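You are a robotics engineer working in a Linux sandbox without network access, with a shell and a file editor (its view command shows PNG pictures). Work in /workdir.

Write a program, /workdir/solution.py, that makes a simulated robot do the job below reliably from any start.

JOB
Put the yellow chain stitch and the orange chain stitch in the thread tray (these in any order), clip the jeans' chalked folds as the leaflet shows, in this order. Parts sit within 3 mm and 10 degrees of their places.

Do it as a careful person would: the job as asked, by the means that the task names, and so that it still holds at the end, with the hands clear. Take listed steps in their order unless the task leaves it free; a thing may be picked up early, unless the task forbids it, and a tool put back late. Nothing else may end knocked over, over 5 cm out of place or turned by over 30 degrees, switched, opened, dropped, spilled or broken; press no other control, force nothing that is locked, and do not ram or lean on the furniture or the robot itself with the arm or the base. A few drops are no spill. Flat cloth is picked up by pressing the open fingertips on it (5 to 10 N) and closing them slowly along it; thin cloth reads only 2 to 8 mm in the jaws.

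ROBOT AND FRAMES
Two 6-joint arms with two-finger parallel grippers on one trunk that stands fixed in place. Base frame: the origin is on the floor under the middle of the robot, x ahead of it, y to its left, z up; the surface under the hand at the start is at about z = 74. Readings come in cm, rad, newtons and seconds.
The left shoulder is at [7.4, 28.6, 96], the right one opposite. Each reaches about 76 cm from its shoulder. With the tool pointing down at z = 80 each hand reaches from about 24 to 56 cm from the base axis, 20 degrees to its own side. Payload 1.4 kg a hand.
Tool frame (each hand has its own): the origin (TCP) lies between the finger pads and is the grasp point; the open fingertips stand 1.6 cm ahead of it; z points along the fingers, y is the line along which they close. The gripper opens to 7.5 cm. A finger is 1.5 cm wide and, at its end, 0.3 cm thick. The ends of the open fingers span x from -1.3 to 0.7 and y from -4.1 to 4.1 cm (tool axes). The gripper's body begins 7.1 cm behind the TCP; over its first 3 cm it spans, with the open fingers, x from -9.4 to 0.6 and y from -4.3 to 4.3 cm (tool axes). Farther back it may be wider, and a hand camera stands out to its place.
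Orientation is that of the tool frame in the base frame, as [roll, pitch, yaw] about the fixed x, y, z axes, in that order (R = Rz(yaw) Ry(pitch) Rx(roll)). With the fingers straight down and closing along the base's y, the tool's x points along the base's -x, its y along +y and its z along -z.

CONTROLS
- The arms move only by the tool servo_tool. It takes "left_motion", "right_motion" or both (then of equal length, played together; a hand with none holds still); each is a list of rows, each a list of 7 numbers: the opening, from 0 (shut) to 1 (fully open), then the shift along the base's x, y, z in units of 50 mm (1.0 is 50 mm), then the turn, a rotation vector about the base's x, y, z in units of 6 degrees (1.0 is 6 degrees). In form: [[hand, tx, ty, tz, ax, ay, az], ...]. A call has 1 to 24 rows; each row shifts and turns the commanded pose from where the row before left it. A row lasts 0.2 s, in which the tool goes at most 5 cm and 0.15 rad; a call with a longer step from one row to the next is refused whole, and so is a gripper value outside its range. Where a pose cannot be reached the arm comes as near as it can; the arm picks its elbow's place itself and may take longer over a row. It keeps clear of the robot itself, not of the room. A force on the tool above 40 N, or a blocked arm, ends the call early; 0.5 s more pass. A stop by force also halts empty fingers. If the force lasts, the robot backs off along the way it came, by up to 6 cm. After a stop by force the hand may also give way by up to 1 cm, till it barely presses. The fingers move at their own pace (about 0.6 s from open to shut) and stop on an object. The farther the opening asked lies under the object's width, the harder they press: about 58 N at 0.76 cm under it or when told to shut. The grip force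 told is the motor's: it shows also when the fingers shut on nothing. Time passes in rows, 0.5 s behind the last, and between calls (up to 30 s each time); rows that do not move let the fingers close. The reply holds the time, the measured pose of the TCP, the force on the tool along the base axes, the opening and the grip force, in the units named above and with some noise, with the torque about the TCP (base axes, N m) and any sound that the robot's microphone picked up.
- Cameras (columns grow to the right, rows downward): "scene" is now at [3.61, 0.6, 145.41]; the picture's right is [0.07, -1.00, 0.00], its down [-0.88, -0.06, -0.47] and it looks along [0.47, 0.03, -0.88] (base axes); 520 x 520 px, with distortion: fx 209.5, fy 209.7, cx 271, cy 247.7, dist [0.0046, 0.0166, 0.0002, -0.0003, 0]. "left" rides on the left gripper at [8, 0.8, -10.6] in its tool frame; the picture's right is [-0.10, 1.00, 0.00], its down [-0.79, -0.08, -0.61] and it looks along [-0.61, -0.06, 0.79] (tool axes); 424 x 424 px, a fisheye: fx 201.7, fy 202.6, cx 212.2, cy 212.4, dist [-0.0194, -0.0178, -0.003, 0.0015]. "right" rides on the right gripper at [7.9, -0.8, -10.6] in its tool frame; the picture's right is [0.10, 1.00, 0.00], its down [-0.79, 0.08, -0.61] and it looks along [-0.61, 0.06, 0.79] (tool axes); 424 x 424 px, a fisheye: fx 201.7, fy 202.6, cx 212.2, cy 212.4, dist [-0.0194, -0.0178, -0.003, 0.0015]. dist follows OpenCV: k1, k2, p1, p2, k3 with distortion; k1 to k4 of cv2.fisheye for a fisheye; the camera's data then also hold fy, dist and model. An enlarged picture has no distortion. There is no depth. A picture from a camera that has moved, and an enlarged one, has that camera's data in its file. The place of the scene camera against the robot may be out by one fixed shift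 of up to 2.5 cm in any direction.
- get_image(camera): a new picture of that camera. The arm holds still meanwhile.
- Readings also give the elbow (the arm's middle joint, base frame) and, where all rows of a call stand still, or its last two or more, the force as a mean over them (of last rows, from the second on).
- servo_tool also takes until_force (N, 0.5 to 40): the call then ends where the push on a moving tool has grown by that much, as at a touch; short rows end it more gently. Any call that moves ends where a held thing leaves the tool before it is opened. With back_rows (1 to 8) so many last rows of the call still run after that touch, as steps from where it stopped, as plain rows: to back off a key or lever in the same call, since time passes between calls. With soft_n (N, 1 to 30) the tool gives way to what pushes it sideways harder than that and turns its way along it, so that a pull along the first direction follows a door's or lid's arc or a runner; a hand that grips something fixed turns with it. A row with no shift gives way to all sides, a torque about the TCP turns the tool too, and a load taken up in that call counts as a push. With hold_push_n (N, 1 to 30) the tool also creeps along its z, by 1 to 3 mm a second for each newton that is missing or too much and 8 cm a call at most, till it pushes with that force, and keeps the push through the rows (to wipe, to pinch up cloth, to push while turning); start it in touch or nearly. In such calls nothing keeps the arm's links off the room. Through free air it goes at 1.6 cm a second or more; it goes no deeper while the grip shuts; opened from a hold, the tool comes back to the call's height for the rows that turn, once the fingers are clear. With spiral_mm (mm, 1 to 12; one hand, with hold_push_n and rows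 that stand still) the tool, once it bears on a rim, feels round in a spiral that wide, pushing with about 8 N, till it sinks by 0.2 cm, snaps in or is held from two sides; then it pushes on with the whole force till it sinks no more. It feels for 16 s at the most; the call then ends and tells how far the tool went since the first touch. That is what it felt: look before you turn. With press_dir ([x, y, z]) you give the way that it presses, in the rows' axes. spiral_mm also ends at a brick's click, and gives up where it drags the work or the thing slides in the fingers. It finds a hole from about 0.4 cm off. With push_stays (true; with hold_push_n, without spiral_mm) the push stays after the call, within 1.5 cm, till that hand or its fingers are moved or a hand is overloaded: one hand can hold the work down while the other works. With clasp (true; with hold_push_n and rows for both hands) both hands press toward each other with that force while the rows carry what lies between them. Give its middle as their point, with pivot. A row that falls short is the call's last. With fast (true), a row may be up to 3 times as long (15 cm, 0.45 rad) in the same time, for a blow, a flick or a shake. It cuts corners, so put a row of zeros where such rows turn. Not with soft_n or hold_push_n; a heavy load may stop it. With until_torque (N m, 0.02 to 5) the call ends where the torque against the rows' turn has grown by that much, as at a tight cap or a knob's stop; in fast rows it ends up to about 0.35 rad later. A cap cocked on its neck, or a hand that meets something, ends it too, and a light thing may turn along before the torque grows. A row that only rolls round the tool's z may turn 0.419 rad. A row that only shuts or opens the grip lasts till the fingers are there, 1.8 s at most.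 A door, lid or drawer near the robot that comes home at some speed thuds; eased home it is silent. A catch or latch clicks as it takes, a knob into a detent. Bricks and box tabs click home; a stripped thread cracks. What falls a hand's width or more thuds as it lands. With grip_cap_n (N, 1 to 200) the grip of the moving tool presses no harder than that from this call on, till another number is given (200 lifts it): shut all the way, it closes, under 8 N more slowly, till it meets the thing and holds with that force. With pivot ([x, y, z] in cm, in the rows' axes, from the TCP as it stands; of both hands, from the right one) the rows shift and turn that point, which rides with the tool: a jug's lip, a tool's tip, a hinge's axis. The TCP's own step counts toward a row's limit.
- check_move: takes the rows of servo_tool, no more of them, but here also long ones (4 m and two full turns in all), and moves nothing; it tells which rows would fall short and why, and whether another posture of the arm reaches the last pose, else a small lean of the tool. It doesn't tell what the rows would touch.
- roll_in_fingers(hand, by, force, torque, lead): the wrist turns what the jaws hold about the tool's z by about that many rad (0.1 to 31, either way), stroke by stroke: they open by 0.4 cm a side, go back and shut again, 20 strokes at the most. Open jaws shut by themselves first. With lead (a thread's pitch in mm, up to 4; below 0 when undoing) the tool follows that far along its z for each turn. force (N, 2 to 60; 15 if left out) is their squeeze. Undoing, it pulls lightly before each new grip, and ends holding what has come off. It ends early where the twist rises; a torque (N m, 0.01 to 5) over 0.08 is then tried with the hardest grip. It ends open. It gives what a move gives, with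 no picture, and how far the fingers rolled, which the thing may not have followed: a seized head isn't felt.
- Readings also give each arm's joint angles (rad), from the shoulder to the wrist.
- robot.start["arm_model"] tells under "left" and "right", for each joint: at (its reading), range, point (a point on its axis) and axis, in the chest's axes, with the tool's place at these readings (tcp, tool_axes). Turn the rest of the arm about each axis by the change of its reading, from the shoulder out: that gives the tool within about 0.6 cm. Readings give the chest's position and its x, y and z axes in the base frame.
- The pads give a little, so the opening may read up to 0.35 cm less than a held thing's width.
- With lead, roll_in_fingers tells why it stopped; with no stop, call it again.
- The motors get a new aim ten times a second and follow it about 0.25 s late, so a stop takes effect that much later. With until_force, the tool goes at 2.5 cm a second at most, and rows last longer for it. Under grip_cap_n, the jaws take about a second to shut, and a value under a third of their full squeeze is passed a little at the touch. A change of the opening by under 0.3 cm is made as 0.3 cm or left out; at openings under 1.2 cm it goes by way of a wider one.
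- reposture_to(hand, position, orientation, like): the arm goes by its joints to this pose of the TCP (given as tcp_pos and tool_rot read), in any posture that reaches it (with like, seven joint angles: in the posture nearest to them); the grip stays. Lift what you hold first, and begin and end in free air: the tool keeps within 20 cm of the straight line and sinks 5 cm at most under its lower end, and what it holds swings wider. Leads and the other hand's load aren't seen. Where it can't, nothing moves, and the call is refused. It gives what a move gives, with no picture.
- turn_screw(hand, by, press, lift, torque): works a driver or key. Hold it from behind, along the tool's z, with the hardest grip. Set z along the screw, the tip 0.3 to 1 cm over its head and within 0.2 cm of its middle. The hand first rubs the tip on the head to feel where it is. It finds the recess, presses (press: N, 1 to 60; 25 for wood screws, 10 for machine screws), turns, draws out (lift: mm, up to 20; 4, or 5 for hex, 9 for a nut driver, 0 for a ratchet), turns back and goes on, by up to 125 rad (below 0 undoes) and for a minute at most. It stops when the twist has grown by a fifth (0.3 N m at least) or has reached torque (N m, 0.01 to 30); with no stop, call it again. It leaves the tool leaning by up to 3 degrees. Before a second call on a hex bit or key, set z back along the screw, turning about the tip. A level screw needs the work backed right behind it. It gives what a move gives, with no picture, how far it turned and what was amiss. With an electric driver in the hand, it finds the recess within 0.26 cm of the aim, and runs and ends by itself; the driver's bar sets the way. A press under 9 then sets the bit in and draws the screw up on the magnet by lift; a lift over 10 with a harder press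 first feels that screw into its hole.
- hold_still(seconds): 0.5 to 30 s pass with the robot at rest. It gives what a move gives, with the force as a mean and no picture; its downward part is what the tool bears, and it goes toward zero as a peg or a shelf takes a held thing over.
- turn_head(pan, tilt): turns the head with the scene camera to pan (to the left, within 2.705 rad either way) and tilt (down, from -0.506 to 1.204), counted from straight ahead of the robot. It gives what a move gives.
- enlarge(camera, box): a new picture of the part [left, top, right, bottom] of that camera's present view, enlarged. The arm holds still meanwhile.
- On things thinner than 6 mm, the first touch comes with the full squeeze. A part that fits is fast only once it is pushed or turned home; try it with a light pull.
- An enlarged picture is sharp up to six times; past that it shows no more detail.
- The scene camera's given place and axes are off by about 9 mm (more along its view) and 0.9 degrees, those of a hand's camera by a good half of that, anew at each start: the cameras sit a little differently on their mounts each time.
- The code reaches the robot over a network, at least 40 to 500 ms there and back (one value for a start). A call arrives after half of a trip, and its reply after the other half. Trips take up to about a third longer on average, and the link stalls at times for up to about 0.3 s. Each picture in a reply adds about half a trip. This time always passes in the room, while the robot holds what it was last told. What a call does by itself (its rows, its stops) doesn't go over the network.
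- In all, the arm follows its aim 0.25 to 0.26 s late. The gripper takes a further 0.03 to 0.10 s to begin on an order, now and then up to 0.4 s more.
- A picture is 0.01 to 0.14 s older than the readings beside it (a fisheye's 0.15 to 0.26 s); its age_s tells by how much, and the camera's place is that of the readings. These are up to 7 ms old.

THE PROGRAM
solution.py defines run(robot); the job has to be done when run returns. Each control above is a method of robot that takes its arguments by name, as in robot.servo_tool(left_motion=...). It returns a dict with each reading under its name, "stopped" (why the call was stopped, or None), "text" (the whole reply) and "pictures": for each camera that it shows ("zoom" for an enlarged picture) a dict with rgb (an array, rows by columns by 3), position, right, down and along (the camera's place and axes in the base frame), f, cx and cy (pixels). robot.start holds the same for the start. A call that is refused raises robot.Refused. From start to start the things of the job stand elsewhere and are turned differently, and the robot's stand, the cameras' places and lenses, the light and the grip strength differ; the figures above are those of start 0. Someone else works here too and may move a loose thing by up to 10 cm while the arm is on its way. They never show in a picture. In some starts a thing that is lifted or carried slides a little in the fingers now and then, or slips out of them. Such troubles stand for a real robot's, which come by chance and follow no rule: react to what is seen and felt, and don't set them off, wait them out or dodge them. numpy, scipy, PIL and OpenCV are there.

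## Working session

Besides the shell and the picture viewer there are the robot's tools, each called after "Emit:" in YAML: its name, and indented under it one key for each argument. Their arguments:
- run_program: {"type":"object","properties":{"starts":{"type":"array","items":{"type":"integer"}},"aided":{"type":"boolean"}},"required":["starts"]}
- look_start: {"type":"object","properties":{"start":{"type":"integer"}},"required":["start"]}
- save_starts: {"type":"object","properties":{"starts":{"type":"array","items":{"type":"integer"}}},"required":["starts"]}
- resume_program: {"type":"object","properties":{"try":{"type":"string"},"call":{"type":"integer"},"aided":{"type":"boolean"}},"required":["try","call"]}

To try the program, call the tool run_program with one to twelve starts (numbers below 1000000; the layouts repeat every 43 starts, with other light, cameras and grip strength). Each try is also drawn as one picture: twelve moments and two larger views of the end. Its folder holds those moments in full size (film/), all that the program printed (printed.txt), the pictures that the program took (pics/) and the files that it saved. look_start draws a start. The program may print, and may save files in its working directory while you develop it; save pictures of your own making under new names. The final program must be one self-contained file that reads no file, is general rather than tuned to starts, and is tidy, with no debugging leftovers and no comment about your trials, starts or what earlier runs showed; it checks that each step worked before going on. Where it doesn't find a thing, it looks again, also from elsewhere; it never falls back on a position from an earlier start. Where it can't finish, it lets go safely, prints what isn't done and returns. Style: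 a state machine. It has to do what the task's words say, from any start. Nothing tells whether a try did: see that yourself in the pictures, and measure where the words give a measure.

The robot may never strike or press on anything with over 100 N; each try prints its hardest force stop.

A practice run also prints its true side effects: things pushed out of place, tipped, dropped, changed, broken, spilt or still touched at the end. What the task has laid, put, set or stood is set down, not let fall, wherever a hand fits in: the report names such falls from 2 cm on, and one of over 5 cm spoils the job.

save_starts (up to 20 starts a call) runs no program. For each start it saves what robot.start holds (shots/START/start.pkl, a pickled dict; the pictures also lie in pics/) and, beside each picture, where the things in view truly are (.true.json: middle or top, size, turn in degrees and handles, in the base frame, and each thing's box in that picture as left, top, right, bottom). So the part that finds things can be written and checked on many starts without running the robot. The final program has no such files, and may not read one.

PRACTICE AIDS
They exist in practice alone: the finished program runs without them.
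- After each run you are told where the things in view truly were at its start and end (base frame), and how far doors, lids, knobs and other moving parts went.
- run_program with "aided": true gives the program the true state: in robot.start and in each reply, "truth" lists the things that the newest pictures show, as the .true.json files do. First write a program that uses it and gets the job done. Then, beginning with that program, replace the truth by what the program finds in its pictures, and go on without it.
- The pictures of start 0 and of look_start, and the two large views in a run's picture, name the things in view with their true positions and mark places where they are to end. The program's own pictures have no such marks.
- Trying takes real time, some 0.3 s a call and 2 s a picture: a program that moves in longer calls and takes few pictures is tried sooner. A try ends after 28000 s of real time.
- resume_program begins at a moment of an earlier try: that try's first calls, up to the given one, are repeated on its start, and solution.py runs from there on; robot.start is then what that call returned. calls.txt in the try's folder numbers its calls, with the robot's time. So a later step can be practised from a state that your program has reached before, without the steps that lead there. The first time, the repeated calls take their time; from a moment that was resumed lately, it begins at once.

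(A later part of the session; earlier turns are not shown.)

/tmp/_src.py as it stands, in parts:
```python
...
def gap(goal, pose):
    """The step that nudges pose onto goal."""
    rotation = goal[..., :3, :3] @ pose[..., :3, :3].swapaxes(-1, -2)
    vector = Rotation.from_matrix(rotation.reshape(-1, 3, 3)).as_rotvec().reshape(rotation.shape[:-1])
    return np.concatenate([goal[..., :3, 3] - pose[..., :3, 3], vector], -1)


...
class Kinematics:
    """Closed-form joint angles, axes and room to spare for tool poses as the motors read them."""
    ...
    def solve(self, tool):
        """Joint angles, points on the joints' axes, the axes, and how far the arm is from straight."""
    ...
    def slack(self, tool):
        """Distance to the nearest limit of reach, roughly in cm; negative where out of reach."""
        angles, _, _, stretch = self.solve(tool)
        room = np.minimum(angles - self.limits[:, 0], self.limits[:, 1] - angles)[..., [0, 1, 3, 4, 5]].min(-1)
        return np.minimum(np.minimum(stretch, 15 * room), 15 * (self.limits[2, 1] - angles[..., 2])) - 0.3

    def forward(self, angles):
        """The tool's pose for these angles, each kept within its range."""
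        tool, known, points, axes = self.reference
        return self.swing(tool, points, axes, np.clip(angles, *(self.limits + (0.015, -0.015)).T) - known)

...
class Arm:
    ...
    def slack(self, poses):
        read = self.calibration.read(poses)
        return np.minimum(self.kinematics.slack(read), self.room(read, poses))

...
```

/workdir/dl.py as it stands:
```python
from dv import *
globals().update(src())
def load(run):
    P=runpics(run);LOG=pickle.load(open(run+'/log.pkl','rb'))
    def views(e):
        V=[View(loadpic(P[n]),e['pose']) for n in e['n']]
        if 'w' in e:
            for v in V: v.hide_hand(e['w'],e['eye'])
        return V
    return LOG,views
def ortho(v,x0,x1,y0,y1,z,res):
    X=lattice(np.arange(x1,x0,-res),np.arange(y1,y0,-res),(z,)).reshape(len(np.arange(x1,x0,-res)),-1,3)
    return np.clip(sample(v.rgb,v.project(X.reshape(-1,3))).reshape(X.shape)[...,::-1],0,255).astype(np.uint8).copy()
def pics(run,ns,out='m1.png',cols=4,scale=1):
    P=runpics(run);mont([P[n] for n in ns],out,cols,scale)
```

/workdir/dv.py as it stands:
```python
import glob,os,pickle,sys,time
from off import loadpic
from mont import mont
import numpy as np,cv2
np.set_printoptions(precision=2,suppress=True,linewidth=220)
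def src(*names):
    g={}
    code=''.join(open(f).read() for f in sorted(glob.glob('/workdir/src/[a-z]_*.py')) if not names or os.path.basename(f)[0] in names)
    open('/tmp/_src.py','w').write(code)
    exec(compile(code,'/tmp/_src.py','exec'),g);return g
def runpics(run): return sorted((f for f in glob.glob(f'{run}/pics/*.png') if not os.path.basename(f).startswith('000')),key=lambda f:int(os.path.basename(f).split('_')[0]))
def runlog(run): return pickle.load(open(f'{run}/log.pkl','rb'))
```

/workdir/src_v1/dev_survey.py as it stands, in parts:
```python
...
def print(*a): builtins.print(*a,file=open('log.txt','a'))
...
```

Emit:
run_program:
  starts: [43,44,45,3,47,48,49,50,51,52,53,54]
  aided: true

```text
start 43: the program ran to its end; ended at 785 s after 547 calls; force stops 0; side effects: none; picture: runs/023_start43/film.png
truly, at the start (base frame, cm): yellow chain stitch middle [39.1, 11.1, 77.5]; tray top [40.5, 36.0, 75.3], turned 0.0 degrees; red fold clip middle [30.5, -19.0, 77.2], turned 0.0 degrees; red fold clip middle [35.5, -19.0, 77.2], turned 0.0 degrees; red fold clip middle [40.5, -19.0, 77.2], turned 0.0 degrees; red fold clip middle [45.5, -19.0, 77.2], turned 0.0 degrees; red fold clip middle [50.5, -19.0, 77.2], turned 0.0 degrees; green dart clip middle [36.1, -32.9, 74.6], turned 22.0 degrees; green dart clip middle [27.4, -29.3, 76.7], turned 57.0 degrees; green dart clip middle [37.9, -23.7, 76.7], turned -175.0 degrees; green dart clip middle [39.3, -34.8, 75.8], turned -157.0 degrees; jeans on the padded form middle [40.5, 4.5, 77.2], turned -90.0 degrees; unpicking board middle [40.5, 6.0, 75.0], turned -90.0 degrees; thread tray middle [40.5, 36.0, 76.0], turned 0.0 degrees
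truly, at the end (base frame, cm): yellow chain stitch middle [40.5, 36.2, 75.4]; tray top [40.5, 36.0, 75.3], turned 0.0 degrees; orange chain stitch middle [41.7, 37.8, 75.4]; red fold clip middle [40.6, 18.0, 80.0], turned 90.0 degrees; red fold clip middle [40.5, 1.3, 80.0], turned 90.0 degrees; red fold clip middle [40.5, 5.5, 80.0], turned 90.0 degrees; red fold clip middle [40.6, 9.7, 80.0], turned 90.0 degrees; red fold clip middle [40.5, 13.8, 80.0], turned 89.0 degrees; green dart clip middle [33.7, -5.5, 78.3], turned 180.0 degrees; green dart clip middle [32.8, 18.3, 79.5], turned 90.0 degrees; green dart clip middle [48.3, 18.2, 79.5], turned -90.0 degrees; green dart clip middle [48.3, 13.3, 79.5], turned -90.0 degrees; thread tray middle [40.5, 36.0, 76.0], turned 0.0 degrees
Stopping: could not move freely
A hand could not be moved clear.
Not done: no green clip sits right at the mark at x = -7.8, y = 7.3 cm.

start 44: the program ran to its end; ended at 567 s after 395 calls; force stops 0; side effects: none; picture: runs/023_start44/film.png
truly, at the start (base frame, cm): tray top [50.5, 21.0, 75.3], turned 0.0 degrees; red fold clip middle [40.5, -34.0, 77.2], turned 0.0 degrees; red fold clip middle [45.5, -34.0, 77.2], turned 0.0 degrees; red fold clip middle [50.5, -34.0, 77.2], turned 0.0 degrees; red fold clip middle [55.5, -34.0, 77.2], turned 0.0 degrees; red fold clip middle [60.5, -34.0, 77.2], turned 0.0 degrees; green dart clip middle [46.8, -48.7, 75.8], turned -22.0 degrees; green dart clip middle [52.9, -38.4, 76.7], turned 166.0 degrees; green dart clip middle [41.1, -50.4, 75.8], turned -2.0 degrees; green dart clip middle [59.8, -47.9, 74.6], turned -53.0 degrees; jeans on the padded form middle [50.5, -10.5, 77.2], turned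 -90.0 degrees; unpicking board middle [50.5, -9.0, 75.0], turned -90.0 degrees; thread tray middle [50.5, 21.0, 76.0], turned 0.0 degrees
truly, at the end (base frame, cm): yellow chain stitch middle [50.7, 21.5, 75.4]; tray top [50.5, 21.0, 75.3], turned 0.0 degrees; orange chain stitch middle [49.9, 21.9, 75.4]; red fold clip middle [50.5, 3.2, 80.0], turned 90.0 degrees; red fold clip middle [50.5, -2.6, 80.1], turned 91.0 degrees; red fold clip middle [50.5, -5.3, 80.0], turned 90.0 degrees; red fold clip middle [50.5, -9.5, 80.0], turned 91.0 degrees; red fold clip middle [50.5, -13.8, 80.0], turned 90.0 degrees; green dart clip middle [46.7, -0.9, 78.3], turned -150.0 degrees; green dart clip middle [52.9, -38.4, 76.7], turned 166.0 degrees; green dart clip middle [41.1, -50.4, 75.8], turned -2.0 degrees; green dart clip middle [59.8, -47.9, 74.6], turned -53.0 degrees; thread tray middle [50.5, 21.0, 76.0], turned 0.0 degrees
Stopping: row 1 steps farther than a row can; nothing moved
Not done: no green clip sits right at the mark at x = 7.8, y = 12.2 cm.
Not done: no green clip sits right at the mark at x = 7.8, y = 7.3 cm.
Not done: no green clip sits right at the mark at x = -7.8, y = 12.2 cm.
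Not done: no green clip sits right at the mark at x = -7.8, y = 7.3 cm.

start 45: the program ran to its end; ended at 824 s after 535 calls; force stops 0; side effects: none; picture: runs/023_start45/film.png
truly, at the start (base frame, cm): yellow chain stitch middle [44.1, 1.1, 77.5]; tray top [45.5, 26.0, 75.3], turned 0.0 degrees; red fold clip middle [35.5, -29.0, 77.2], turned 0.0 degrees; red fold clip middle [40.5, -29.0, 77.2], turned 0.0 degrees; red fold clip middle [45.5, -29.0, 77.2], turned 0.0 degrees; red fold clip middle [50.5, -29.0, 77.2], turned 0.0 degrees; red fold clip middle [55.5, -29.0, 77.2], turned 0.0 degrees; green dart clip middle [34.4, -42.1, 75.8], turned -72.0 degrees; green dart clip middle [44.2, -50.4, 75.8], turned -91.0 degrees; green dart clip middle [40.1, -48.8, 75.8], turned 152.0 degrees; green dart clip middle [47.9, -42.9, 74.6], turned 176.0 degrees; jeans on the padded form middle [45.5, -5.5, 77.2], turned -90.0 degrees; unpicking board middle [45.5, -4.0, 75.0], turned -90.0 degrees; thread tray middle [45.5, 26.0, 76.0], turned 0.0 degrees
truly, at the end (base frame, cm): yellow chain stitch middle [45.1, 26.3, 75.4]; tray top [45.5, 26.0, 75.3], turned 0.0 degrees; orange chain stitch middle [45.7, 26.9, 75.4]; red fold clip middle [45.5, -8.7, 80.0], turned 90.0 degrees; red fold clip middle [45.5, -0.3, 80.0], turned 90.0 degrees; red fold clip middle [45.5, 3.9, 80.0], turned 90.0 degrees; red fold clip middle [45.5, 8.1, 80.0], turned 89.0 degrees; red fold clip middle [45.5, -4.5, 80.0], turned 90.0 degrees; green dart clip middle [53.3, 3.4, 79.5], turned 89.0 degrees; green dart clip middle [37.7, 8.3, 79.5], turned 89.0 degrees; green dart clip middle [53.3, 8.1, 79.5], turned 91.0 degrees; green dart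 clip middle [37.8, 3.4, 79.5], turned -90.0 degrees; thread tray middle [45.5, 26.0, 76.0], turned 0.0 degrees

start 3: the program ran to its end; ended at 1029 s after 571 calls; force stops 0; side effects: none; picture: runs/023_start3/film.png
truly, at the start (base frame, cm): tray top [45.5, 31.0, 75.3], turned 0.0 degrees; red fold clip middle [35.5, -24.0, 77.2], turned 0.0 degrees; red fold clip middle [40.5, -24.0, 77.2], turned 0.0 degrees; red fold clip middle [45.5, -24.0, 77.2], turned 0.0 degrees; red fold clip middle [50.5, -24.0, 77.2], turned 0.0 degrees; red fold clip middle [55.5, -24.0, 77.2], turned 0.0 degrees; green dart clip middle [30.5, -30.5, 76.7], turned -110.0 degrees; green dart clip middle [55.6, -28.2, 76.7], turned 43.0 degrees; green dart clip middle [30.3, -35.8, 76.7], turned -18.0 degrees; green dart clip middle [33.9, -28.4, 76.7], turned -52.0 degrees; jeans on the padded form middle [45.5, -0.5, 77.2], turned -90.0 degrees; unpicking board middle [45.5, 1.0, 75.0], turned -90.0 degrees; thread tray middle [45.5, 31.0, 76.0], turned 0.0 degrees
truly, at the end (base frame, cm): yellow chain stitch middle [46.2, 32.2, 75.4]; tray top [45.5, 31.0, 75.3], turned 0.0 degrees; orange chain stitch middle [45.7, 30.3, 75.4]; red fold clip middle [45.5, -3.7, 80.0], turned 90.0 degrees; red fold clip middle [45.5, 13.0, 80.0], turned 90.0 degrees; red fold clip middle [45.5, 4.8, 80.0], turned 90.0 degrees; red fold clip middle [45.5, 9.0, 80.0], turned 90.0 degrees; red fold clip middle [45.5, 0.5, 80.0], turned 90.0 degrees; green dart clip middle [53.3, 13.3, 79.5], turned 90.0 degrees; green dart clip middle [37.7, 13.2, 79.5], turned 91.0 degrees; green dart clip middle [37.7, 8.5, 79.5], turned 90.0 degrees; green dart clip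 middle [53.3, 8.4, 79.5], turned -90.0 degrees; thread tray middle [45.5, 31.0, 76.0], turned 0.0 degrees

start 47: the program ran to its end; ended at 928 s after 593 calls; force stops 0; side effects: none; picture: runs/023_start47/film.png
truly, at the start (base frame, cm): tray top [50.5, 26.0, 75.3], turned 0.0 degrees; red fold clip middle [40.5, -29.0, 77.2], turned 0.0 degrees; red fold clip middle [45.5, -29.0, 77.2], turned 0.0 degrees; red fold clip middle [50.5, -29.0, 77.2], turned 0.0 degrees; red fold clip middle [55.5, -29.0, 77.2], turned 0.0 degrees; red fold clip middle [60.5, -29.0, 77.2], turned 0.0 degrees; green dart clip middle [57.4, -39.3, 76.7], turned 180.0 degrees; green dart clip middle [39.8, -37.9, 76.7], turned 113.0 degrees; green dart clip middle [53.8, -32.0, 76.7], turned -170.0 degrees; green dart clip middle [55.6, -43.7, 75.8], turned -133.0 degrees; jeans on the padded form middle [50.5, -5.5, 77.2], turned -90.0 degrees; unpicking board middle [50.5, -4.0, 75.0], turned -90.0 degrees; thread tray middle [50.5, 26.0, 76.0], turned 0.0 degrees
truly, at the end (base frame, cm): yellow chain stitch middle [49.7, 28.0, 75.4]; tray top [50.5, 26.0, 75.3], turned 0.0 degrees; orange chain stitch middle [49.4, 27.3, 75.4]; red fold clip middle [50.5, 8.2, 80.0], turned 90.0 degrees; red fold clip middle [50.5, 3.9, 80.0], turned 90.0 degrees; red fold clip middle [50.5, -0.3, 80.0], turned 90.0 degrees; red fold clip middle [50.5, -4.5, 80.0], turned 90.0 degrees; red fold clip middle [50.5, -8.7, 80.0], turned 90.0 degrees; green dart clip middle [42.7, 8.3, 79.5], turned -89.0 degrees; green dart clip middle [58.3, 8.3, 79.5], turned -90.0 degrees; green dart clip middle [58.3, 3.4, 79.5], turned -90.0 degrees; green dart clip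 middle [42.7, 3.2, 79.5], turned -90.0 degrees; thread tray middle [50.5, 26.0, 76.0], turned 0.0 degrees

start 48: the program ran to its end; ended at 713 s after 548 calls; force stops 0; side effects: none; picture: runs/023_start48/film.png
truly, at the start (base frame, cm): tray top [45.5, 21.0, 75.3], turned 0.0 degrees; red fold clip middle [35.5, -34.0, 77.2], turned 0.0 degrees; red fold clip middle [40.5, -34.0, 77.2], turned 0.0 degrees; red fold clip middle [45.5, -34.0, 77.2], turned 0.0 degrees; red fold clip middle [50.5, -34.0, 77.2], turned 0.0 degrees; red fold clip middle [55.5, -34.0, 77.2], turned 0.0 degrees; green dart clip middle [33.4, -43.8, 76.7], turned -9.0 degrees; green dart clip middle [57.6, -39.5, 76.7], turned -166.0 degrees; green dart clip middle [52.2, -44.5, 76.7], turned 118.0 degrees; green dart clip middle [52.2, -53.4, 75.8], turned 45.0 degrees; jeans on the padded form middle [45.5, -10.5, 77.2], turned -90.0 degrees; unpicking board middle [45.5, -9.0, 75.0], turned -90.0 degrees; thread tray middle [45.5, 21.0, 76.0], turned 0.0 degrees
truly, at the end (base frame, cm): yellow chain stitch middle [44.8, 23.2, 75.4]; tray top [45.5, 21.0, 75.3], turned 0.0 degrees; orange chain stitch middle [45.5, 20.5, 75.4]; red fold clip middle [45.5, -13.7, 80.0], turned 90.0 degrees; red fold clip middle [45.5, -1.0, 80.0], turned 90.0 degrees; red fold clip middle [45.5, 3.1, 80.0], turned 90.0 degrees; red fold clip middle [45.5, -5.3, 80.0], turned 90.0 degrees; red fold clip middle [45.5, -9.5, 80.0], turned 90.0 degrees; green dart clip middle [53.3, -1.6, 79.5], turned -89.0 degrees; green dart clip middle [37.7, -1.7, 79.5], turned -90.0 degrees; green dart clip middle [37.7, 3.3, 79.5], turned -90.0 degrees; green dart clip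 middle [53.3, 3.2, 79.5], turned 90.0 degrees; thread tray middle [45.5, 21.0, 76.0], turned 0.0 degrees; jeans on the padded form middle [45.5, -10.5, 77.2], turned -90.0 degrees

start 49: the program ran to its end; ended at 792 s after 492 calls; force stops 0; side effects: none; picture: runs/023_start49/film.png
truly, at the start (base frame, cm): yellow chain stitch middle [34.1, -3.9, 77.5]; tray top [35.5, 21.0, 75.3], turned 0.0 degrees; orange chain stitch middle [36.9, -3.9, 77.5]; red fold clip middle [25.5, -34.0, 77.2], turned 0.0 degrees; red fold clip middle [30.5, -34.0, 77.2], turned 0.0 degrees; red fold clip middle [35.5, -34.0, 77.2], turned 0.0 degrees; red fold clip middle [40.5, -34.0, 77.2], turned 0.0 degrees; red fold clip middle [45.5, -34.0, 77.2], turned 0.0 degrees; green dart clip middle [21.4, -42.8, 76.7], turned 14.0 degrees; green dart clip middle [33.9, -48.6, 74.6], turned 66.0 degrees; green dart clip middle [48.5, -36.6, 76.7], turned 65.0 degrees; green dart clip middle [38.3, -38.8, 76.7], turned -10.0 degrees; jeans on the padded form middle [35.5, -10.5, 77.2], turned -90.0 degrees; unpicking board middle [35.5, -9.0, 75.0], turned -90.0 degrees; thread tray middle [35.5, 21.0, 76.0], turned 0.0 degrees; taking-in leaflet middle [66.2, -15.9, 87.3], turned -92.0 degrees
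truly, at the end (base frame, cm): yellow chain stitch middle [35.1, 22.0, 75.4]; tray top [35.5, 21.0, 75.3], turned 0.0 degrees; orange chain stitch middle [35.0, 20.3, 75.4]; red fold clip middle [35.5, -13.8, 80.0], turned 90.0 degrees; red fold clip middle [35.5, -9.5, 80.0], turned 90.0 degrees; red fold clip middle [35.5, -5.3, 80.0], turned 90.0 degrees; red fold clip middle [35.5, -1.1, 80.0], turned 90.0 degrees; red fold clip middle [35.5, 3.1, 80.0], turned 90.0 degrees; green dart clip middle [27.7, 3.3, 79.5], turned 90.0 degrees; green dart clip middle [27.8, -1.6, 79.5], turned 90.0 degrees; green dart clip middle [43.4, 3.3, 79.5], turned 90.0 degrees; green dart clip middle [43.4, -1.6, 79.5], turned 91.0 degrees; thread tray middle [35.5, 21.0, 76.0], turned 0.0 degrees; small blue jeans middle [59.9, 43.4, 77.0], its own corners (two of the hem, then the upper outer ends) [[59.2, 44.5, 74.2], [51.6, 43.7, 74.6], [49.6, 38.0, 75.6], [59.3, 49.3, 80.1]], the middle of its top edge [60.2, 42.1, 77.6], 22% lying open; jeans on the padded form middle [35.5, -10.5, 77.2], turned -90.0 degrees; unpicking board middle [35.5, -9.0, 75.0], turned -90.0 degrees

start 50: the program ran to its end; ended at 886 s after 539 calls; force stops 0; side effects: none; picture: runs/023_start50/film.png
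truly, at the start (base frame, cm): tray top [45.5, 31.0, 75.3], turned 0.0 degrees; red fold clip middle [35.5, -24.0, 77.2], turned 0.0 degrees; red fold clip middle [40.5, -24.0, 77.2], turned 0.0 degrees; red fold clip middle [45.5, -24.0, 77.2], turned 0.0 degrees; red fold clip middle [50.5, -24.0, 77.2], turned 0.0 degrees; red fold clip middle [55.5, -24.0, 77.2], turned 0.0 degrees; green dart clip middle [46.5, -27.6, 76.7], turned -147.0 degrees; green dart clip middle [43.8, -35.3, 76.7], turned -44.0 degrees; green dart clip middle [56.7, -33.0, 76.7], turned -20.0 degrees; green dart clip middle [54.9, -43.3, 75.8], turned 172.0 degrees; jeans on the padded form middle [45.5, -0.5, 77.2], turned -90.0 degrees; unpicking board middle [45.5, 1.0, 75.0], turned -90.0 degrees; thread tray middle [45.5, 31.0, 76.0], turned 0.0 degrees
truly, at the end (base frame, cm): yellow chain stitch middle [45.1, 33.3, 75.4]; tray top [45.5, 31.0, 75.3], turned 0.0 degrees; orange chain stitch middle [45.7, 29.6, 75.4]; red fold clip middle [45.5, -3.7, 80.0], turned 90.0 degrees; red fold clip middle [45.5, 4.7, 80.0], turned 90.0 degrees; red fold clip middle [45.5, 13.1, 80.0], turned 90.0 degrees; red fold clip middle [45.5, 8.9, 80.0], turned 90.0 degrees; red fold clip middle [45.5, 0.5, 80.0], turned 90.0 degrees; green dart clip middle [53.3, 8.3, 79.5], turned -90.0 degrees; green dart clip middle [53.3, 13.2, 79.5], turned 89.0 degrees; green dart clip middle [37.7, 8.4, 79.5], turned 90.0 degrees; green dart clip middle [37.7, 13.3, 79.5], turned -89.0 degrees; thread tray middle [45.5, 31.0, 76.0], turned 0.0 degrees

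start 51: the program ran to its end; ended at 747 s after 544 calls; force stops 0; side effects: none; picture: runs/023_start51/film.png
truly, at the start (base frame, cm): yellow chain stitch middle [39.1, 11.1, 77.5]; tray top [40.5, 36.0, 75.3], turned 0.0 degrees; red fold clip middle [30.5, -19.0, 77.2], turned 0.0 degrees; red fold clip middle [35.5, -19.0, 77.2], turned 0.0 degrees; red fold clip middle [40.5, -19.0, 77.2], turned 0.0 degrees; red fold clip middle [45.5, -19.0, 77.2], turned 0.0 degrees; red fold clip middle [50.5, -19.0, 77.2], turned 0.0 degrees; green dart clip middle [46.8, -40.8, 75.8], turned -92.0 degrees; green dart clip middle [44.0, -32.1, 75.8], turned 94.0 degrees; green dart clip middle [53.3, -18.9, 76.7], turned 2.0 degrees; green dart clip middle [26.6, -28.2, 76.7], turned 96.0 degrees; jeans on the padded form middle [40.5, 4.5, 77.2], turned -90.0 degrees; unpicking board middle [40.5, 6.0, 75.0], turned -90.0 degrees; thread tray middle [40.5, 36.0, 76.0], turned 0.0 degrees
truly, at the end (base frame, cm): yellow chain stitch middle [39.3, 38.0, 75.4]; tray top [40.5, 36.0, 75.3], turned 0.0 degrees; orange chain stitch middle [39.4, 34.8, 75.4]; red fold clip middle [40.5, 18.0, 80.0], turned 90.0 degrees; red fold clip middle [40.5, 13.8, 80.0], turned 90.0 degrees; red fold clip middle [40.5, 5.5, 80.0], turned 90.0 degrees; red fold clip middle [40.5, 9.7, 80.0], turned 90.0 degrees; red fold clip middle [40.5, 1.3, 80.0], turned 90.0 degrees; green dart clip middle [32.7, 18.1, 79.5], turned 89.0 degrees; green dart clip middle [48.3, 13.3, 79.5], turned -90.0 degrees; green dart clip middle [32.7, 13.4, 79.5], turned 90.0 degrees; green dart clip middle [48.3, 18.2, 79.5], turned 90.0 degrees; thread tray middle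 [40.5, 36.0, 76.0], turned 0.0 degrees

start 52: the program ran to its end; ended at 324 s after 155 calls; force stops 0; side effects: none; picture: runs/023_start52/film.png
truly, at the start (base frame, cm): tray top [50.5, 36.0, 75.3], turned 0.0 degrees; red fold clip middle [40.5, -19.0, 77.2], turned 0.0 degrees; red fold clip middle [45.5, -19.0, 77.2], turned 0.0 degrees; red fold clip middle [50.5, -19.0, 77.2], turned 0.0 degrees; red fold clip middle [55.5, -19.0, 77.2], turned 0.0 degrees; red fold clip middle [60.5, -19.0, 77.2], turned 0.0 degrees; green dart clip middle [57.2, -22.6, 76.7], turned -87.0 degrees; green dart clip middle [63.6, -32.3, 75.8], turned 90.0 degrees; green dart clip middle [37.8, -30.0, 76.7], turned 174.0 degrees; green dart clip middle [56.3, -40.3, 75.8], turned -18.0 degrees; jeans on the padded form middle [50.5, 4.5, 77.2], turned -90.0 degrees; unpicking board middle [50.5, 6.0, 75.0], turned -90.0 degrees
truly, at the end (base frame, cm): yellow chain stitch middle [49.4, 38.1, 75.4]; tray top [50.5, 36.0, 75.3], turned 0.0 degrees; orange chain stitch middle [49.6, 35.1, 75.4]; red fold clip middle [40.5, -19.0, 77.2], turned 0.0 degrees; red fold clip middle [45.5, -19.0, 77.2], turned 0.0 degrees; red fold clip middle [50.5, -19.0, 77.2], turned 0.0 degrees; red fold clip middle [55.5, -19.0, 77.2], turned 0.0 degrees; red fold clip middle [60.5, -19.0, 77.2], turned 0.0 degrees; green dart clip middle [57.2, -22.6, 76.7], turned -87.0 degrees; green dart clip middle [63.6, -32.3, 75.8], turned 90.0 degrees; green dart clip middle [37.8, -30.0, 76.7], turned 174.0 degrees; green dart clip middle [56.3, -40.3, 75.8], turned -18.0 degrees; thread tray middle [50.5, 36.0, 76.0], turned 0.0 degrees
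Stopping: row 1 steps farther than a row can; nothing moved
Not done: no red clip sits right at the mark at x = 0.0, y = 12.0 cm.
Not done: no red clip sits right at the mark at x = 0.0, y = 7.8 cm.
Not done: no red clip sits right at the mark at x = 0.0, y = 3.6 cm.
Not done: no red clip sits right at the mark at x = 0.0, y = -0.6 cm.
Not done: no red clip sits right at the mark at x = 0.0, y = -4.8 cm.
Not done: no green clip sits right at the mark at x = 7.8, y = 12.2 cm.
Not done: no green clip sits right at the mark at x = 7.8, y = 7.3 cm.
Not done: no green clip sits right at the mark at x = -7.8, y = 12.2 cm.
Not done: no green clip sits right at the mark at x = -7.8, y = 7.3 cm.

start 53: the program ran to its end; ended at 710 s after 547 calls; force stops 0; side effects: none; picture: runs/023_start53/film.png
truly, at the start (base frame, cm): tray top [45.5, 21.0, 75.3], turned 0.0 degrees; red fold clip middle [35.5, -34.0, 77.2], turned 0.0 degrees; red fold clip middle [40.5, -34.0, 77.2], turned 0.0 degrees; red fold clip middle [45.5, -34.0, 77.2], turned 0.0 degrees; red fold clip middle [50.5, -34.0, 77.2], turned 0.0 degrees; red fold clip middle [55.5, -34.0, 77.2], turned 0.0 degrees; green dart clip middle [37.5, -48.5, 74.6], turned 121.0 degrees; green dart clip middle [45.1, -51.7, 75.8], turned -6.0 degrees; green dart clip middle [56.4, -42.9, 76.7], turned -134.0 degrees; green dart clip middle [29.8, -40.3, 76.7], turned 145.0 degrees; jeans on the padded form middle [45.5, -10.5, 77.2], turned -90.0 degrees; unpicking board middle [45.5, -9.0, 75.0], turned -90.0 degrees; thread tray middle [45.5, 21.0, 76.0], turned 0.0 degrees
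truly, at the end (base frame, cm): yellow chain stitch middle [45.4, 21.4, 75.4]; tray top [45.5, 21.0, 75.3], turned 0.0 degrees; orange chain stitch middle [46.1, 20.2, 75.4]; red fold clip middle [45.5, -13.8, 80.0], turned 90.0 degrees; red fold clip middle [45.5, -1.1, 80.0], turned 90.0 degrees; red fold clip middle [45.5, 3.1, 80.0], turned 90.0 degrees; red fold clip middle [45.5, -5.3, 80.0], turned 90.0 degrees; red fold clip middle [45.5, -9.5, 80.0], turned 90.0 degrees; green dart clip middle [37.7, -1.6, 79.5], turned 90.0 degrees; green dart clip middle [37.7, 3.3, 79.5], turned 91.0 degrees; green dart clip middle [53.3, -1.6, 79.5], turned -90.0 degrees; green dart clip middle [53.3, 3.0, 79.5], turned 90.0 degrees; thread tray middle [45.5, 21.0, 76.0], turned 0.0 degrees; jeans on the padded form middle [45.5, -10.5, 77.2], turned -90.0 degrees

start 54: the program ran to its end; ended at 318 s after 186 calls; force stops 0; side effects: none; picture: runs/023_start54/film.png
truly, at the start (base frame, cm): yellow chain stitch middle [44.1, 11.1, 77.5]; tray top [45.5, 36.0, 75.3], turned 0.0 degrees; red fold clip middle [35.5, -19.0, 77.2], turned 0.0 degrees; red fold clip middle [40.5, -19.0, 77.2], turned 0.0 degrees; red fold clip middle [45.5, -19.0, 77.2], turned 0.0 degrees; red fold clip middle [50.5, -19.0, 77.2], turned 0.0 degrees; red fold clip middle [55.5, -19.0, 77.2], turned 0.0 degrees; green dart clip middle [33.0, -22.2, 76.7], turned 159.0 degrees; green dart clip middle [55.2, -22.6, 76.7], turned 54.0 degrees; green dart clip middle [32.6, -29.6, 76.7], turned -145.0 degrees; green dart clip middle [30.1, -25.0, 76.7], turned 69.0 degrees; jeans on the padded form middle [45.5, 4.5, 77.2], turned -90.0 degrees; unpicking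 board middle [45.5, 6.0, 75.0], turned -90.0 degrees; thread tray middle [45.5, 36.0, 76.0], turned 0.0 degrees
truly, at the end (base frame, cm): yellow chain stitch middle [44.4, 38.4, 75.4]; tray top [45.5, 36.0, 75.3], turned 0.0 degrees; orange chain stitch middle [43.8, 33.9, 75.4]; red fold clip middle [45.5, 18.0, 80.0], turned 89.0 degrees; red fold clip middle [40.5, -19.0, 77.2], turned 0.0 degrees; red fold clip middle [45.5, -19.0, 77.2], turned 0.0 degrees; red fold clip middle [50.5, -19.0, 77.2], turned 0.0 degrees; red fold clip middle [55.5, -19.0, 77.2], turned 0.0 degrees; green dart clip middle [33.0, -22.2, 76.7], turned 159.0 degrees; green dart clip middle [55.2, -22.6, 76.7], turned 54.0 degrees; green dart clip middle [32.6, -29.6, 76.7], turned -145.0 degrees; green dart clip middle [30.1, -25.0, 76.7], turned 69.0 degrees; thread tray middle [45.5, 36.0, 76.0], turned 0.0 degrees
Stopping: row 1 steps farther than a row can; nothing moved
Not done: no red clip sits right at the mark at x = 0.0, y = 7.8 cm.
Not done: no red clip sits right at the mark at x = 0.0, y = 3.6 cm.
Not done: no red clip sits right at the mark at x = 0.0, y = -0.6 cm.
Not done: no red clip sits right at the mark at x = 0.0, y = -4.8 cm.
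Not done: no green clip sits right at the mark at x = 7.8, y = 12.2 cm.
Not done: no green clip sits right at the mark at x = 7.8, y = 7.3 cm.
Not done: no green clip sits right at the mark at x = -7.8, y = 12.2 cm.
Not done: no green clip sits right at the mark at x = -7.8, y = 7.3 cm.
```

```bash
cd /workdir && for s in 52 54; do echo == $s; grep -B8 -A22 "EXC" runs/023_start$s/log.txt | cut -c1-170 | grep -v "^ *\^" | head -36; done; echo == 44;  awk '$1>=325' runs/023_start44/log.txt | grep -E "^[0-9]+ " | cut -c1-210 | head -70
```

```text
== 52
146   best 1 green [  5.74 -46.24  75.8 ] S-10/0 m0.85 TRUE [  5.8 -46.3  75.8] yaw -18 tilt 0
146 inspect_clips t=295
146 choose_clip t=295
146   grasp left [-10.03 -24.38  79.3 ] h-88 t36 w 1.5 cost 5.0 cpu 0.3
146 reach_clip t=295
152   look left pics [64, 65] OK pred [-0.02 -0.27 -0.4  -0.5   0.02  0.03] tries 1
152   hover red [ -9.95 -25.72  77.2 ] S0/0 m0.61 TRUE [-10.  -25.   77.2] yaw 0 tilt 0
152 grip_clip t=312
152   EXC Refused('row 1 steps farther than a row can; nothing moved')
152 Traceback (most recent call last):
  File "solution.py", line 1779, in g
    try: r=f(self)
           ~^^^^^^
  File "solution.py", line 1548, in grip_clip
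    arm.glide(raised(tool, HOVER), tool, pace=0.8)
    ~~~~~~~~~^^^^^^^^^^^^^^^^^^^^^^^^^^^^^^^^^^^^^
  File "solution.py", line 616, in glide
    self.play(self.kinematics.within_reach(np.array(path[1:] + path[-1:])))
    ~~~~~~~~~^^^^^^^^^^^^^^^^^^^^^^^^^^^^^^^^^^^^^^^^^^^^^^^^^^^^^^^^^^^^^^
  File "solution.py", line 1738, in g
    r=f(*a,**k);after(r,*a,**k);return r
  File "solution.py", line 589, in play
    self.readings = self.robot.servo_tool(**{self.side + '_motion': rows}, **options)
                    ~~~~~~~~~~~~~~~~~~~~~^^^^^^^^^^^^^^^^^^^^^^^^^^^^^^^^^^^^^^^^^^^^
  File "solution.py", line 1718, in f
    r=getattr(s.r,name)(**k);s.calls+=1;s.t=r.get('time_s',s.t)
           ~~~~~~~~~~~~^^
== 54
178   overview [73, 74, 75]
178   CHECK red [-0.   11.98 80.1 ] S89/2 m0.95 placed 1 TRUE [ 0. 12. 80.] yaw 89 tilt 0
178 choose_clip t=293
178   grasp left [ -5.55 -24.99  79.31] h-176 t-24 w 1.1 cost 3.4 cpu 0.3
178 reach_clip t=293
183   look left pics [76, 77] OK pred [-0.21  0.43 -0.03  0.38 -0.24 -0.02] tries 1
183   hover red [ -4.99 -24.96  77.2 ] S0/0 m0.78 TRUE [ -5.  -25.   77.2] yaw 0 tilt 0
183 grip_clip t=307
183   EXC Refused('row 1 steps farther than a row can; nothing moved')
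183 Traceback (most recent call last):
  File "solution.py", line 1779, in g
    try: r=f(self)
           ~^^^^^^
  File "solution.py", line 1548, in grip_clip
    arm.glide(raised(tool, HOVER), tool, pace=0.8)
    ~~~~~~~~~^^^^^^^^^^^^^^^^^^^^^^^^^^^^^^^^^^^^^
  File "solution.py", line 616, in glide
    self.play(self.kinematics.within_reach(np.array(path[1:] + path[-1:])))
    ~~~~~~~~~^^^^^^^^^^^^^^^^^^^^^^^^^^^^^^^^^^^^^^^^^^^^^^^^^^^^^^^^^^^^^^
  File "solution.py", line 1738, in g
    r=f(*a,**k);after(r,*a,**k);return r
  File "solution.py", line 589, in play
    self.readings = self.robot.servo_tool(**{self.side + '_motion': rows}, **options)
                    ~~~~~~~~~~~~~~~~~~~~~^^^^^^^^^^^^^^^^^^^^^^^^^^^^^^^^^^^^^^^^^^^^
  File "solution.py", line 1718, in f
    r=getattr(s.r,name)(**k);s.calls+=1;s.t=r.get('time_s',s.t)
           ~~~~~~~~~~~~^^
== 44
325   look right pics [123, 124] OK pred [-0.01  0.03  0.02  0.01  0.03  0.04] tries 1
326   held [0.31 0.   2.02] change [-0.    0.03  0.06 -0.46 -0.   -0.  ] red [-0.04 -4.83 80.66] S90/1 m0.92 TRUE [ 0.  -4.8 80.7] yaw 90 tilt 1
330 release_clip t=457
331   grip 2.5 -> 2.46 [ 0.05 -5.45 81.57] h90 t24
332 check_clip t=460
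336   look right pics [126, 127] OK pred [ 0.01 -0.02 -0.02 -0.03 -0.01 -0.04] tries 1
341   overview [128, 129, 130]
341   CHECK red [ 0.02 -4.85 79.94] S89/0 m0.96 placed 5 TRUE [ 0.  -4.8 80. ] yaw 90 tilt 0
341 choose_clip t=469
341   grasp right [ -3.86 -39.58  77.55] h-13 t12 w 1.1 cost 5.3 cpu 13.5
341 reach_clip t=469
345   look right pics [131, 132] OK pred [ 0.01  0.05 -0.02  0.16 -0.1  -0.03] tries 1
345   hover green [ -3.74 -39.59  75.8 ] S-18/0 m0.92 TRUE [ -3.7 -39.7  75.8] yaw -22 tilt 0
345 grip_clip t=489
347   grip 0 -> 1.06 [ -3.88 -39.49  77.38] h-13 t12
347 carry_clip t=493
349   goal green [-11.5   1.   79.5] S30/0 m1.00
349 feed_clip t=500
353   look right pics [133, 134] OK pred [ 0.03 -0.03 -0.02 -0.29 -0.11 -0.01] tries 1
354   held [-0.02  0.    1.55] change [ 0.15  0.09  0.07  0.37 -0.64  0.  ] green [-11.24   1.07  80.5 ] S30/1 m0.63 TRUE [-11.3   1.1  80.6] yaw 31 tilt 0
356 set_clip t=504
360   look right pics [136, 137] OK pred [-0.03  0.03 -0.03 -0.02  0.01 -0.02] tries 1
361   held [-0.03 -0.    1.53] change [ 0.01  0.    0.02 -0.22  0.37 -0.  ] green [-11.62   0.98  80.09] S30/0 m0.63 TRUE [-11.7   1.   80.1] yaw 31 tilt 1
366 release_clip t=512
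367   grip 2.5 -> 2.46 [-11.76   0.88  80.92] h30 t12
368 check_clip t=515
371   look right pics [139, 140] OK pred [-0.06  0.06  0.01 -0.02 -0.15  0.18] tries 1
375   overview [141, 142, 143]
375   CHECK green [-11.47   1.06  79.42] S30/1 m0.96 placed 5 TRUE [-11.5   1.1  79.5] yaw 31 tilt 0
375 choose_clip t=521
375   grasp left [-12.05   0.73  80.96] h-150 t-31 w 1.1 cost 3.5 cpu 0.1
375 reach_clip t=521
380   look left pics [144, 145] OK pred [ 0.09 -0.05 -0.28  0.5   0.09  0.2 ] tries 1
380   hover green [-11.44   1.05  79.42] S31/1 m0.96 TRUE [-11.5   1.1  79.5] yaw 31 tilt 0
380 grip_clip t=533
384   grip 0 -> 1.06 [-11.82   0.72  80.95] h-150 t-32
384 carry_clip t=539
386   EXC Blocked('the hand stayed behind')
386 recover t=550
387   EXC Blocked('the hand stayed behind')
387 recover t=552
388   EXC Blocked('the hand stayed behind')
388 recover t=553
389    !! stopped in row 6 (left hand): the arm was blocked (hand on something outside); the commanded pose is now the measured one ['stopped in row 6 (left hand): the arm was blocked (hand on something outside
389   EXC Blocked('stopped in row 6 (left hand): the arm was blocked (hand on something outside); the commanded pose is now the measured one')
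389 recover t=556
389   EXC Refused('row 1 steps farther than a row can; nothing moved')
389 Traceback (most recent call last):
389 give_up t=556
391   grip 2.46 -> 2.46 [-3.86  7.08 81.18] h26 t-17
394 END t=567 cpu 59
```

```bash
cd /workdir && awk '$1>=470' runs/023_start43/log.txt | grep -E "^[0-9]+ " | cut -c1-250 | head -60
```

```text
471   look right pics [179, 180] FAILED pred [0. 0. 0. 0. 0. 0.] tries 7
472   held [0.84 0.   1.67] change [ 0.   -0.07  0.03 -0.66 -0.01 -0.01] green [-10.74  -5.31  81.51] S-179/2 m0.68 TRUE [-12.3  -3.9  79.5] yaw -177 tilt 1
478 carry_clip t=702
479   goal green [ -6.  -13.   79.5] S180/0 m1.00
479 feed_clip t=705
484   look right pics [182, 183] FAILED pred [0. 0. 0. 0. 0. 0.] tries 7
485   held [0.82 0.   1.62] change [ 0.   -0.03  0.04 -0.01 -0.    0.  ] green [ -6.18 -12.94  80.87] S-179/1 m0.34 TRUE [ -7.3 -11.8  79.5] yaw -178 tilt 1
489 carry_clip t=715
490   goal green [ -6.  -13.   79.5] S180/0 m1.00
490 feed_clip t=717
495   look right pics [185, 186] FAILED pred [0. 0. 0. 0. 0. 0.] tries 7
496   held [0.85 0.   1.45] change [-0.   -0.16  0.07 -2.7   0.03  0.03] green [ -6.14 -13.31  80.86] S179/3 m0.63 TRUE [ -7.2 -12.3  79.5] yaw -180 tilt 10
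502 carry_clip t=729
503   goal green [ -6.  -13.   79.5] S180/0 m1.00
503 feed_clip t=730
507   look right pics [188, 189] FAILED pred [0. 0. 0. 0. 0. 0.] tries 7
508   held [0.66 0.   1.16] change [ 0.   -0.16  0.31 -2.45 -0.03 -0.01] green [ -6.09 -12.95  80.9 ] S-179/2 m0.63 TRUE [ -7.2 -12.3  79.5] yaw -178 tilt 29
511 set_clip t=737
514   look right pics [191, 192] FAILED pred [0. 0. 0. 0. 0. 0.] tries 7
515   held [0.55 0.   0.98] change [ 0.   -0.1   0.18 -1.51 -0.06 -0.01] green [ -6.01 -12.52  80.6 ] S-178/0 m0.21 TRUE [ -7.2 -12.   79.4] yaw -177 tilt 39
524 release_clip t=749
525   grip 2.7 -> 2.73 [ -6.   -15.12  80.08] h93 t60
526   EXC Blocked('the hand stayed behind')
526 recover t=752
526 let_go t=752
527   EXC Blocked('the hand stayed behind')
527 recover t=754
527 let_go t=754
528   EXC Blocked('the hand stayed behind')
528 recover t=755
528 let_go t=755
529   EXC Blocked('the hand stayed behind')
529 recover t=757
529 let_go t=757
530   EXC Blocked('the hand stayed behind')
530 recover t=758
530 let_go t=758
531   EXC Blocked('the hand stayed behind')
531 recover t=760
531 let_go t=760
532   EXC Blocked('the hand stayed behind')
532 recover t=761
532 let_go t=761
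533   EXC Blocked('the hand stayed behind')
533 recover t=762
533 let_go t=762
534   EXC Blocked('the hand stayed behind')
534 recover t=764
534 let_go t=764
535   EXC Blocked('the hand stayed behind')
535 recover t=765
535 let_go t=765
536   EXC Blocked('the hand stayed behind')
536 recover t=767
536 let_go t=767
537   EXC Blocked('the hand stayed behind')
537 recover t=768
537 let_go t=768
538   EXC Blocked('the hand stayed behind')
538 recover t=770
```

```bash
cd /workdir && ls shots | head -20; cat > t32.py <<'E'
from dl import *
st=pickle.load(open(sorted(glob.glob('shots/*/start.pkl'))[0],'rb'))
K={s:Kinematics(st['arm_model'][s],st['chest position']) for s in('left','right')}
if __name__=='__main__':
  for s in K: print(s,np.degrees(K[s].limits).round(0).tolist(),np.degrees(st['arm_model'][s]['range']).round(0).tolist(),np.degrees(st['arm_model'][s]['at']).round(0),np.degrees(K[s].reference[1]).round(0))
  for run,call in(('52',152),('54',183),('44',380),('43',471),('43',514)):
    LOG=runlog('runs/023_start'+run);e=[e for e in LOG if e['call']==call and 'read' in e][0]
    k=K[e['side']];a=k.solve(e['read']);print(run,e['side'],np.degrees(a[0]).round(0),'stretch',a[3],'slack',k.slack(e['read']),'gap',gap(k.forward(a[0]),e['read']),e['read'][:3,3]);print(a[1])
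E
python t32.py; grep -E "^ *(14[6-9]|15[0-2])\b" runs/023_start52/calls.txt | cut -c1-300
```

```text
0
1
10
11
2
3
4
5
6
7
8
9
left [[-161.0, 161.0], [-88.0, 118.0], [11.0, 161.0], [-74.0, 102.0], [-88.0, 88.0], [-118.0, 118.0]] [[-148.0, 173.0], [-88.0, 118.0], [0.0, 0.0], [2.0, 175.0], [-88.0, 88.0], [2.0, 178.0], [-118.0, 118.0]] [45. 18.  0. 85. 77. 90. 45.] [-45.  18.  71.  91.   0. -45.]
right [[-161.0, 161.0], [-88.0, 118.0], [11.0, 161.0], [-74.0, 102.0], [-88.0, 88.0], [-118.0, 118.0]] [[-148.0, 173.0], [-88.0, 118.0], [0.0, 0.0], [2.0, 175.0], [-88.0, 88.0], [2.0, 178.0], [-118.0, 118.0]] [17. 15.  0. 90. 76. 90. 17.] [17. 15. 76. 89.  0. 17.]
52 left [-49.  72.  16.  68. -20.  32.] stretch 0.4959643872756132 slack 0.19596438727561322 gap [ 0. -0. -0.  0. -0. -0.] [ 41.66 -16.74  82.13]
[[  6.01  30.01  95.99]
 [  7.31  28.49  95.99]
 [ 23.65   9.49 104.3 ]
 [ 40.09  -9.61 105.38]
 [ 42.08 -11.93  98.64]
 [ 42.08 -11.93  98.64]]
54 left [-66.  72.  16.  78.  20. 108.] stretch 0.48220866739915635 slack 0.18220866739915637 gap [ 0. -0. -0.  0. -0. -0.] [ 38.7  -20.14  84.29]
[[  6.01  30.01  95.99]
 [  6.82  28.18  95.99]
 [ 17.01   5.18 104.01]
 [ 27.22 -17.86 104.89]
 [ 27.97 -19.56  97.72]
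 [ 27.97 -19.56  97.72]]
44 left [-64.  57.  46.  77.  28.  83.] stretch 4.046530021209506 slack 3.746530021209506 gap [ 0. -0. -0.  0.  0. -0.] [37.46 -8.44 84.44]
[[  6.01  30.01  95.99]
 [  6.88  28.21  95.99]
 [ 16.51   8.13 110.18]
 [ 27.14 -14.01 104.42]
 [ 27.13 -14.    97.02]
 [ 27.13 -14.    97.02]]
43 right [ 44.  19. 128. -14.  37. -35.] stretch 29.017750746955272 slack 8.360569497742409 gap [ 0.  0. -0.  0. -0.  0.] [27.81  2.17 82.15]
[[  6.01 -29.99  95.99]
 [  7.45 -28.6   95.99]
 [ 13.51 -22.75 121.01]
 [ 23.46 -13.14  99.93]
 [ 27.36  -9.38  94.88]
 [ 27.36  -9.38  94.88]]
43 right [ 24.  24. 126.  -4.  54. -54.] stretch 28.042002476189136 slack 8.484268027308804 gap [ 0.  0. -0.  0. -0.  0.] [33.17 -5.51 80.6 ]
[[  6.01 -29.99  95.99]
 [  7.84 -29.18  95.99]
 [ 17.53 -24.91 120.18]
 [ 29.29 -19.72  98.48]
 [ 33.15 -18.02  92.4 ]
 [ 33.15 -18.02  92.4 ]]
146 295.7 s enlarge
147 301.1 s servo_tool
148 306.7 s servo_tool
149 310.9 s servo_tool
150 312.2 s hold_still
151 312.6 s get_image
152 313.1 s enlarge
```

View /workdir/runs/023_start44/film.png

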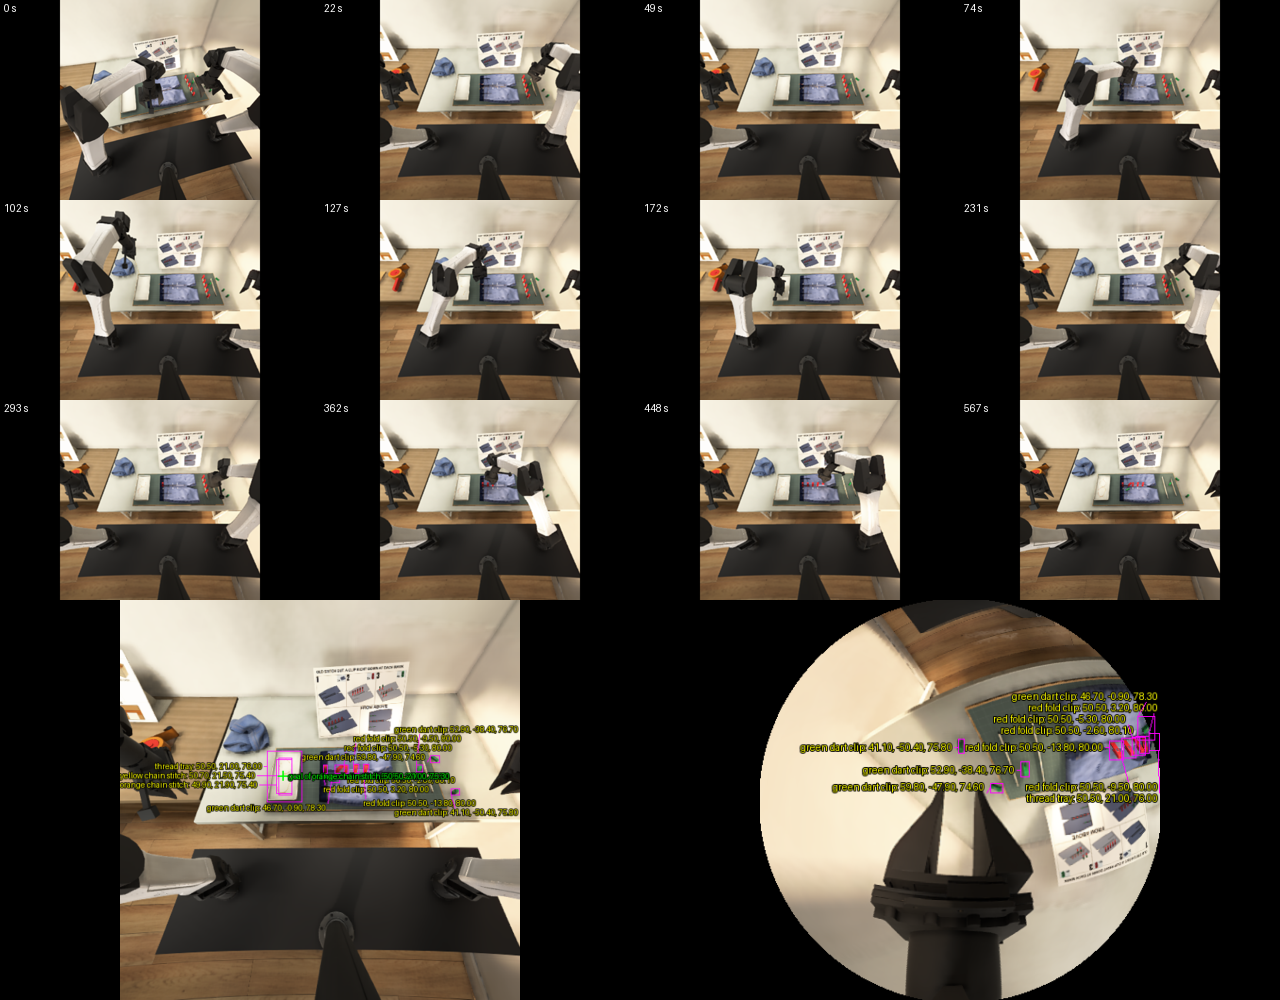

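```bash
cd /workdir && ls runs/023_start44/pics | tail -22 | grep png | tr '\n' ' '; sed -n '380,395p' runs/023_start44/calls.txt; cat runs/023_start44/pics/$(ls runs/023_start44/pics | grep json | tail -1) | cut -c1-600
```

```text
395_zoom.png 400_right.png 401_zoom.png 402_zoom.png 412_right.png 413_zoom.png 415_zoom.png 416_zoom.png 417_zoom.png 421_left.png 422_zoom.png 380 533.3 s enlarge
381 535.5 s servo_tool
382 536.5 s servo_tool
383 537.5 s servo_tool
384 539.1 s servo_tool
385 544.6 s servo_tool
386 550.1 s servo_tool
387 551.7 s servo_tool
388 553.2 s servo_tool
389 555.5 s servo_tool
390 556.5 s servo_tool
391 557.5 s servo_tool
392 559.4 s servo_tool
393 564.8 s servo_tool
394 566.8 s servo_tool
{"position": [39.2, -7.4, 97.5], "right": [0.4481, -0.8939, 0.0073], "down": [-0.8824, -0.4409, 0.1645], "along": [-0.1438, -0.0802, -0.9863], "f": 879.9, "cx": 203.3, "cy": 289.1, "age_s": 0.246}
```

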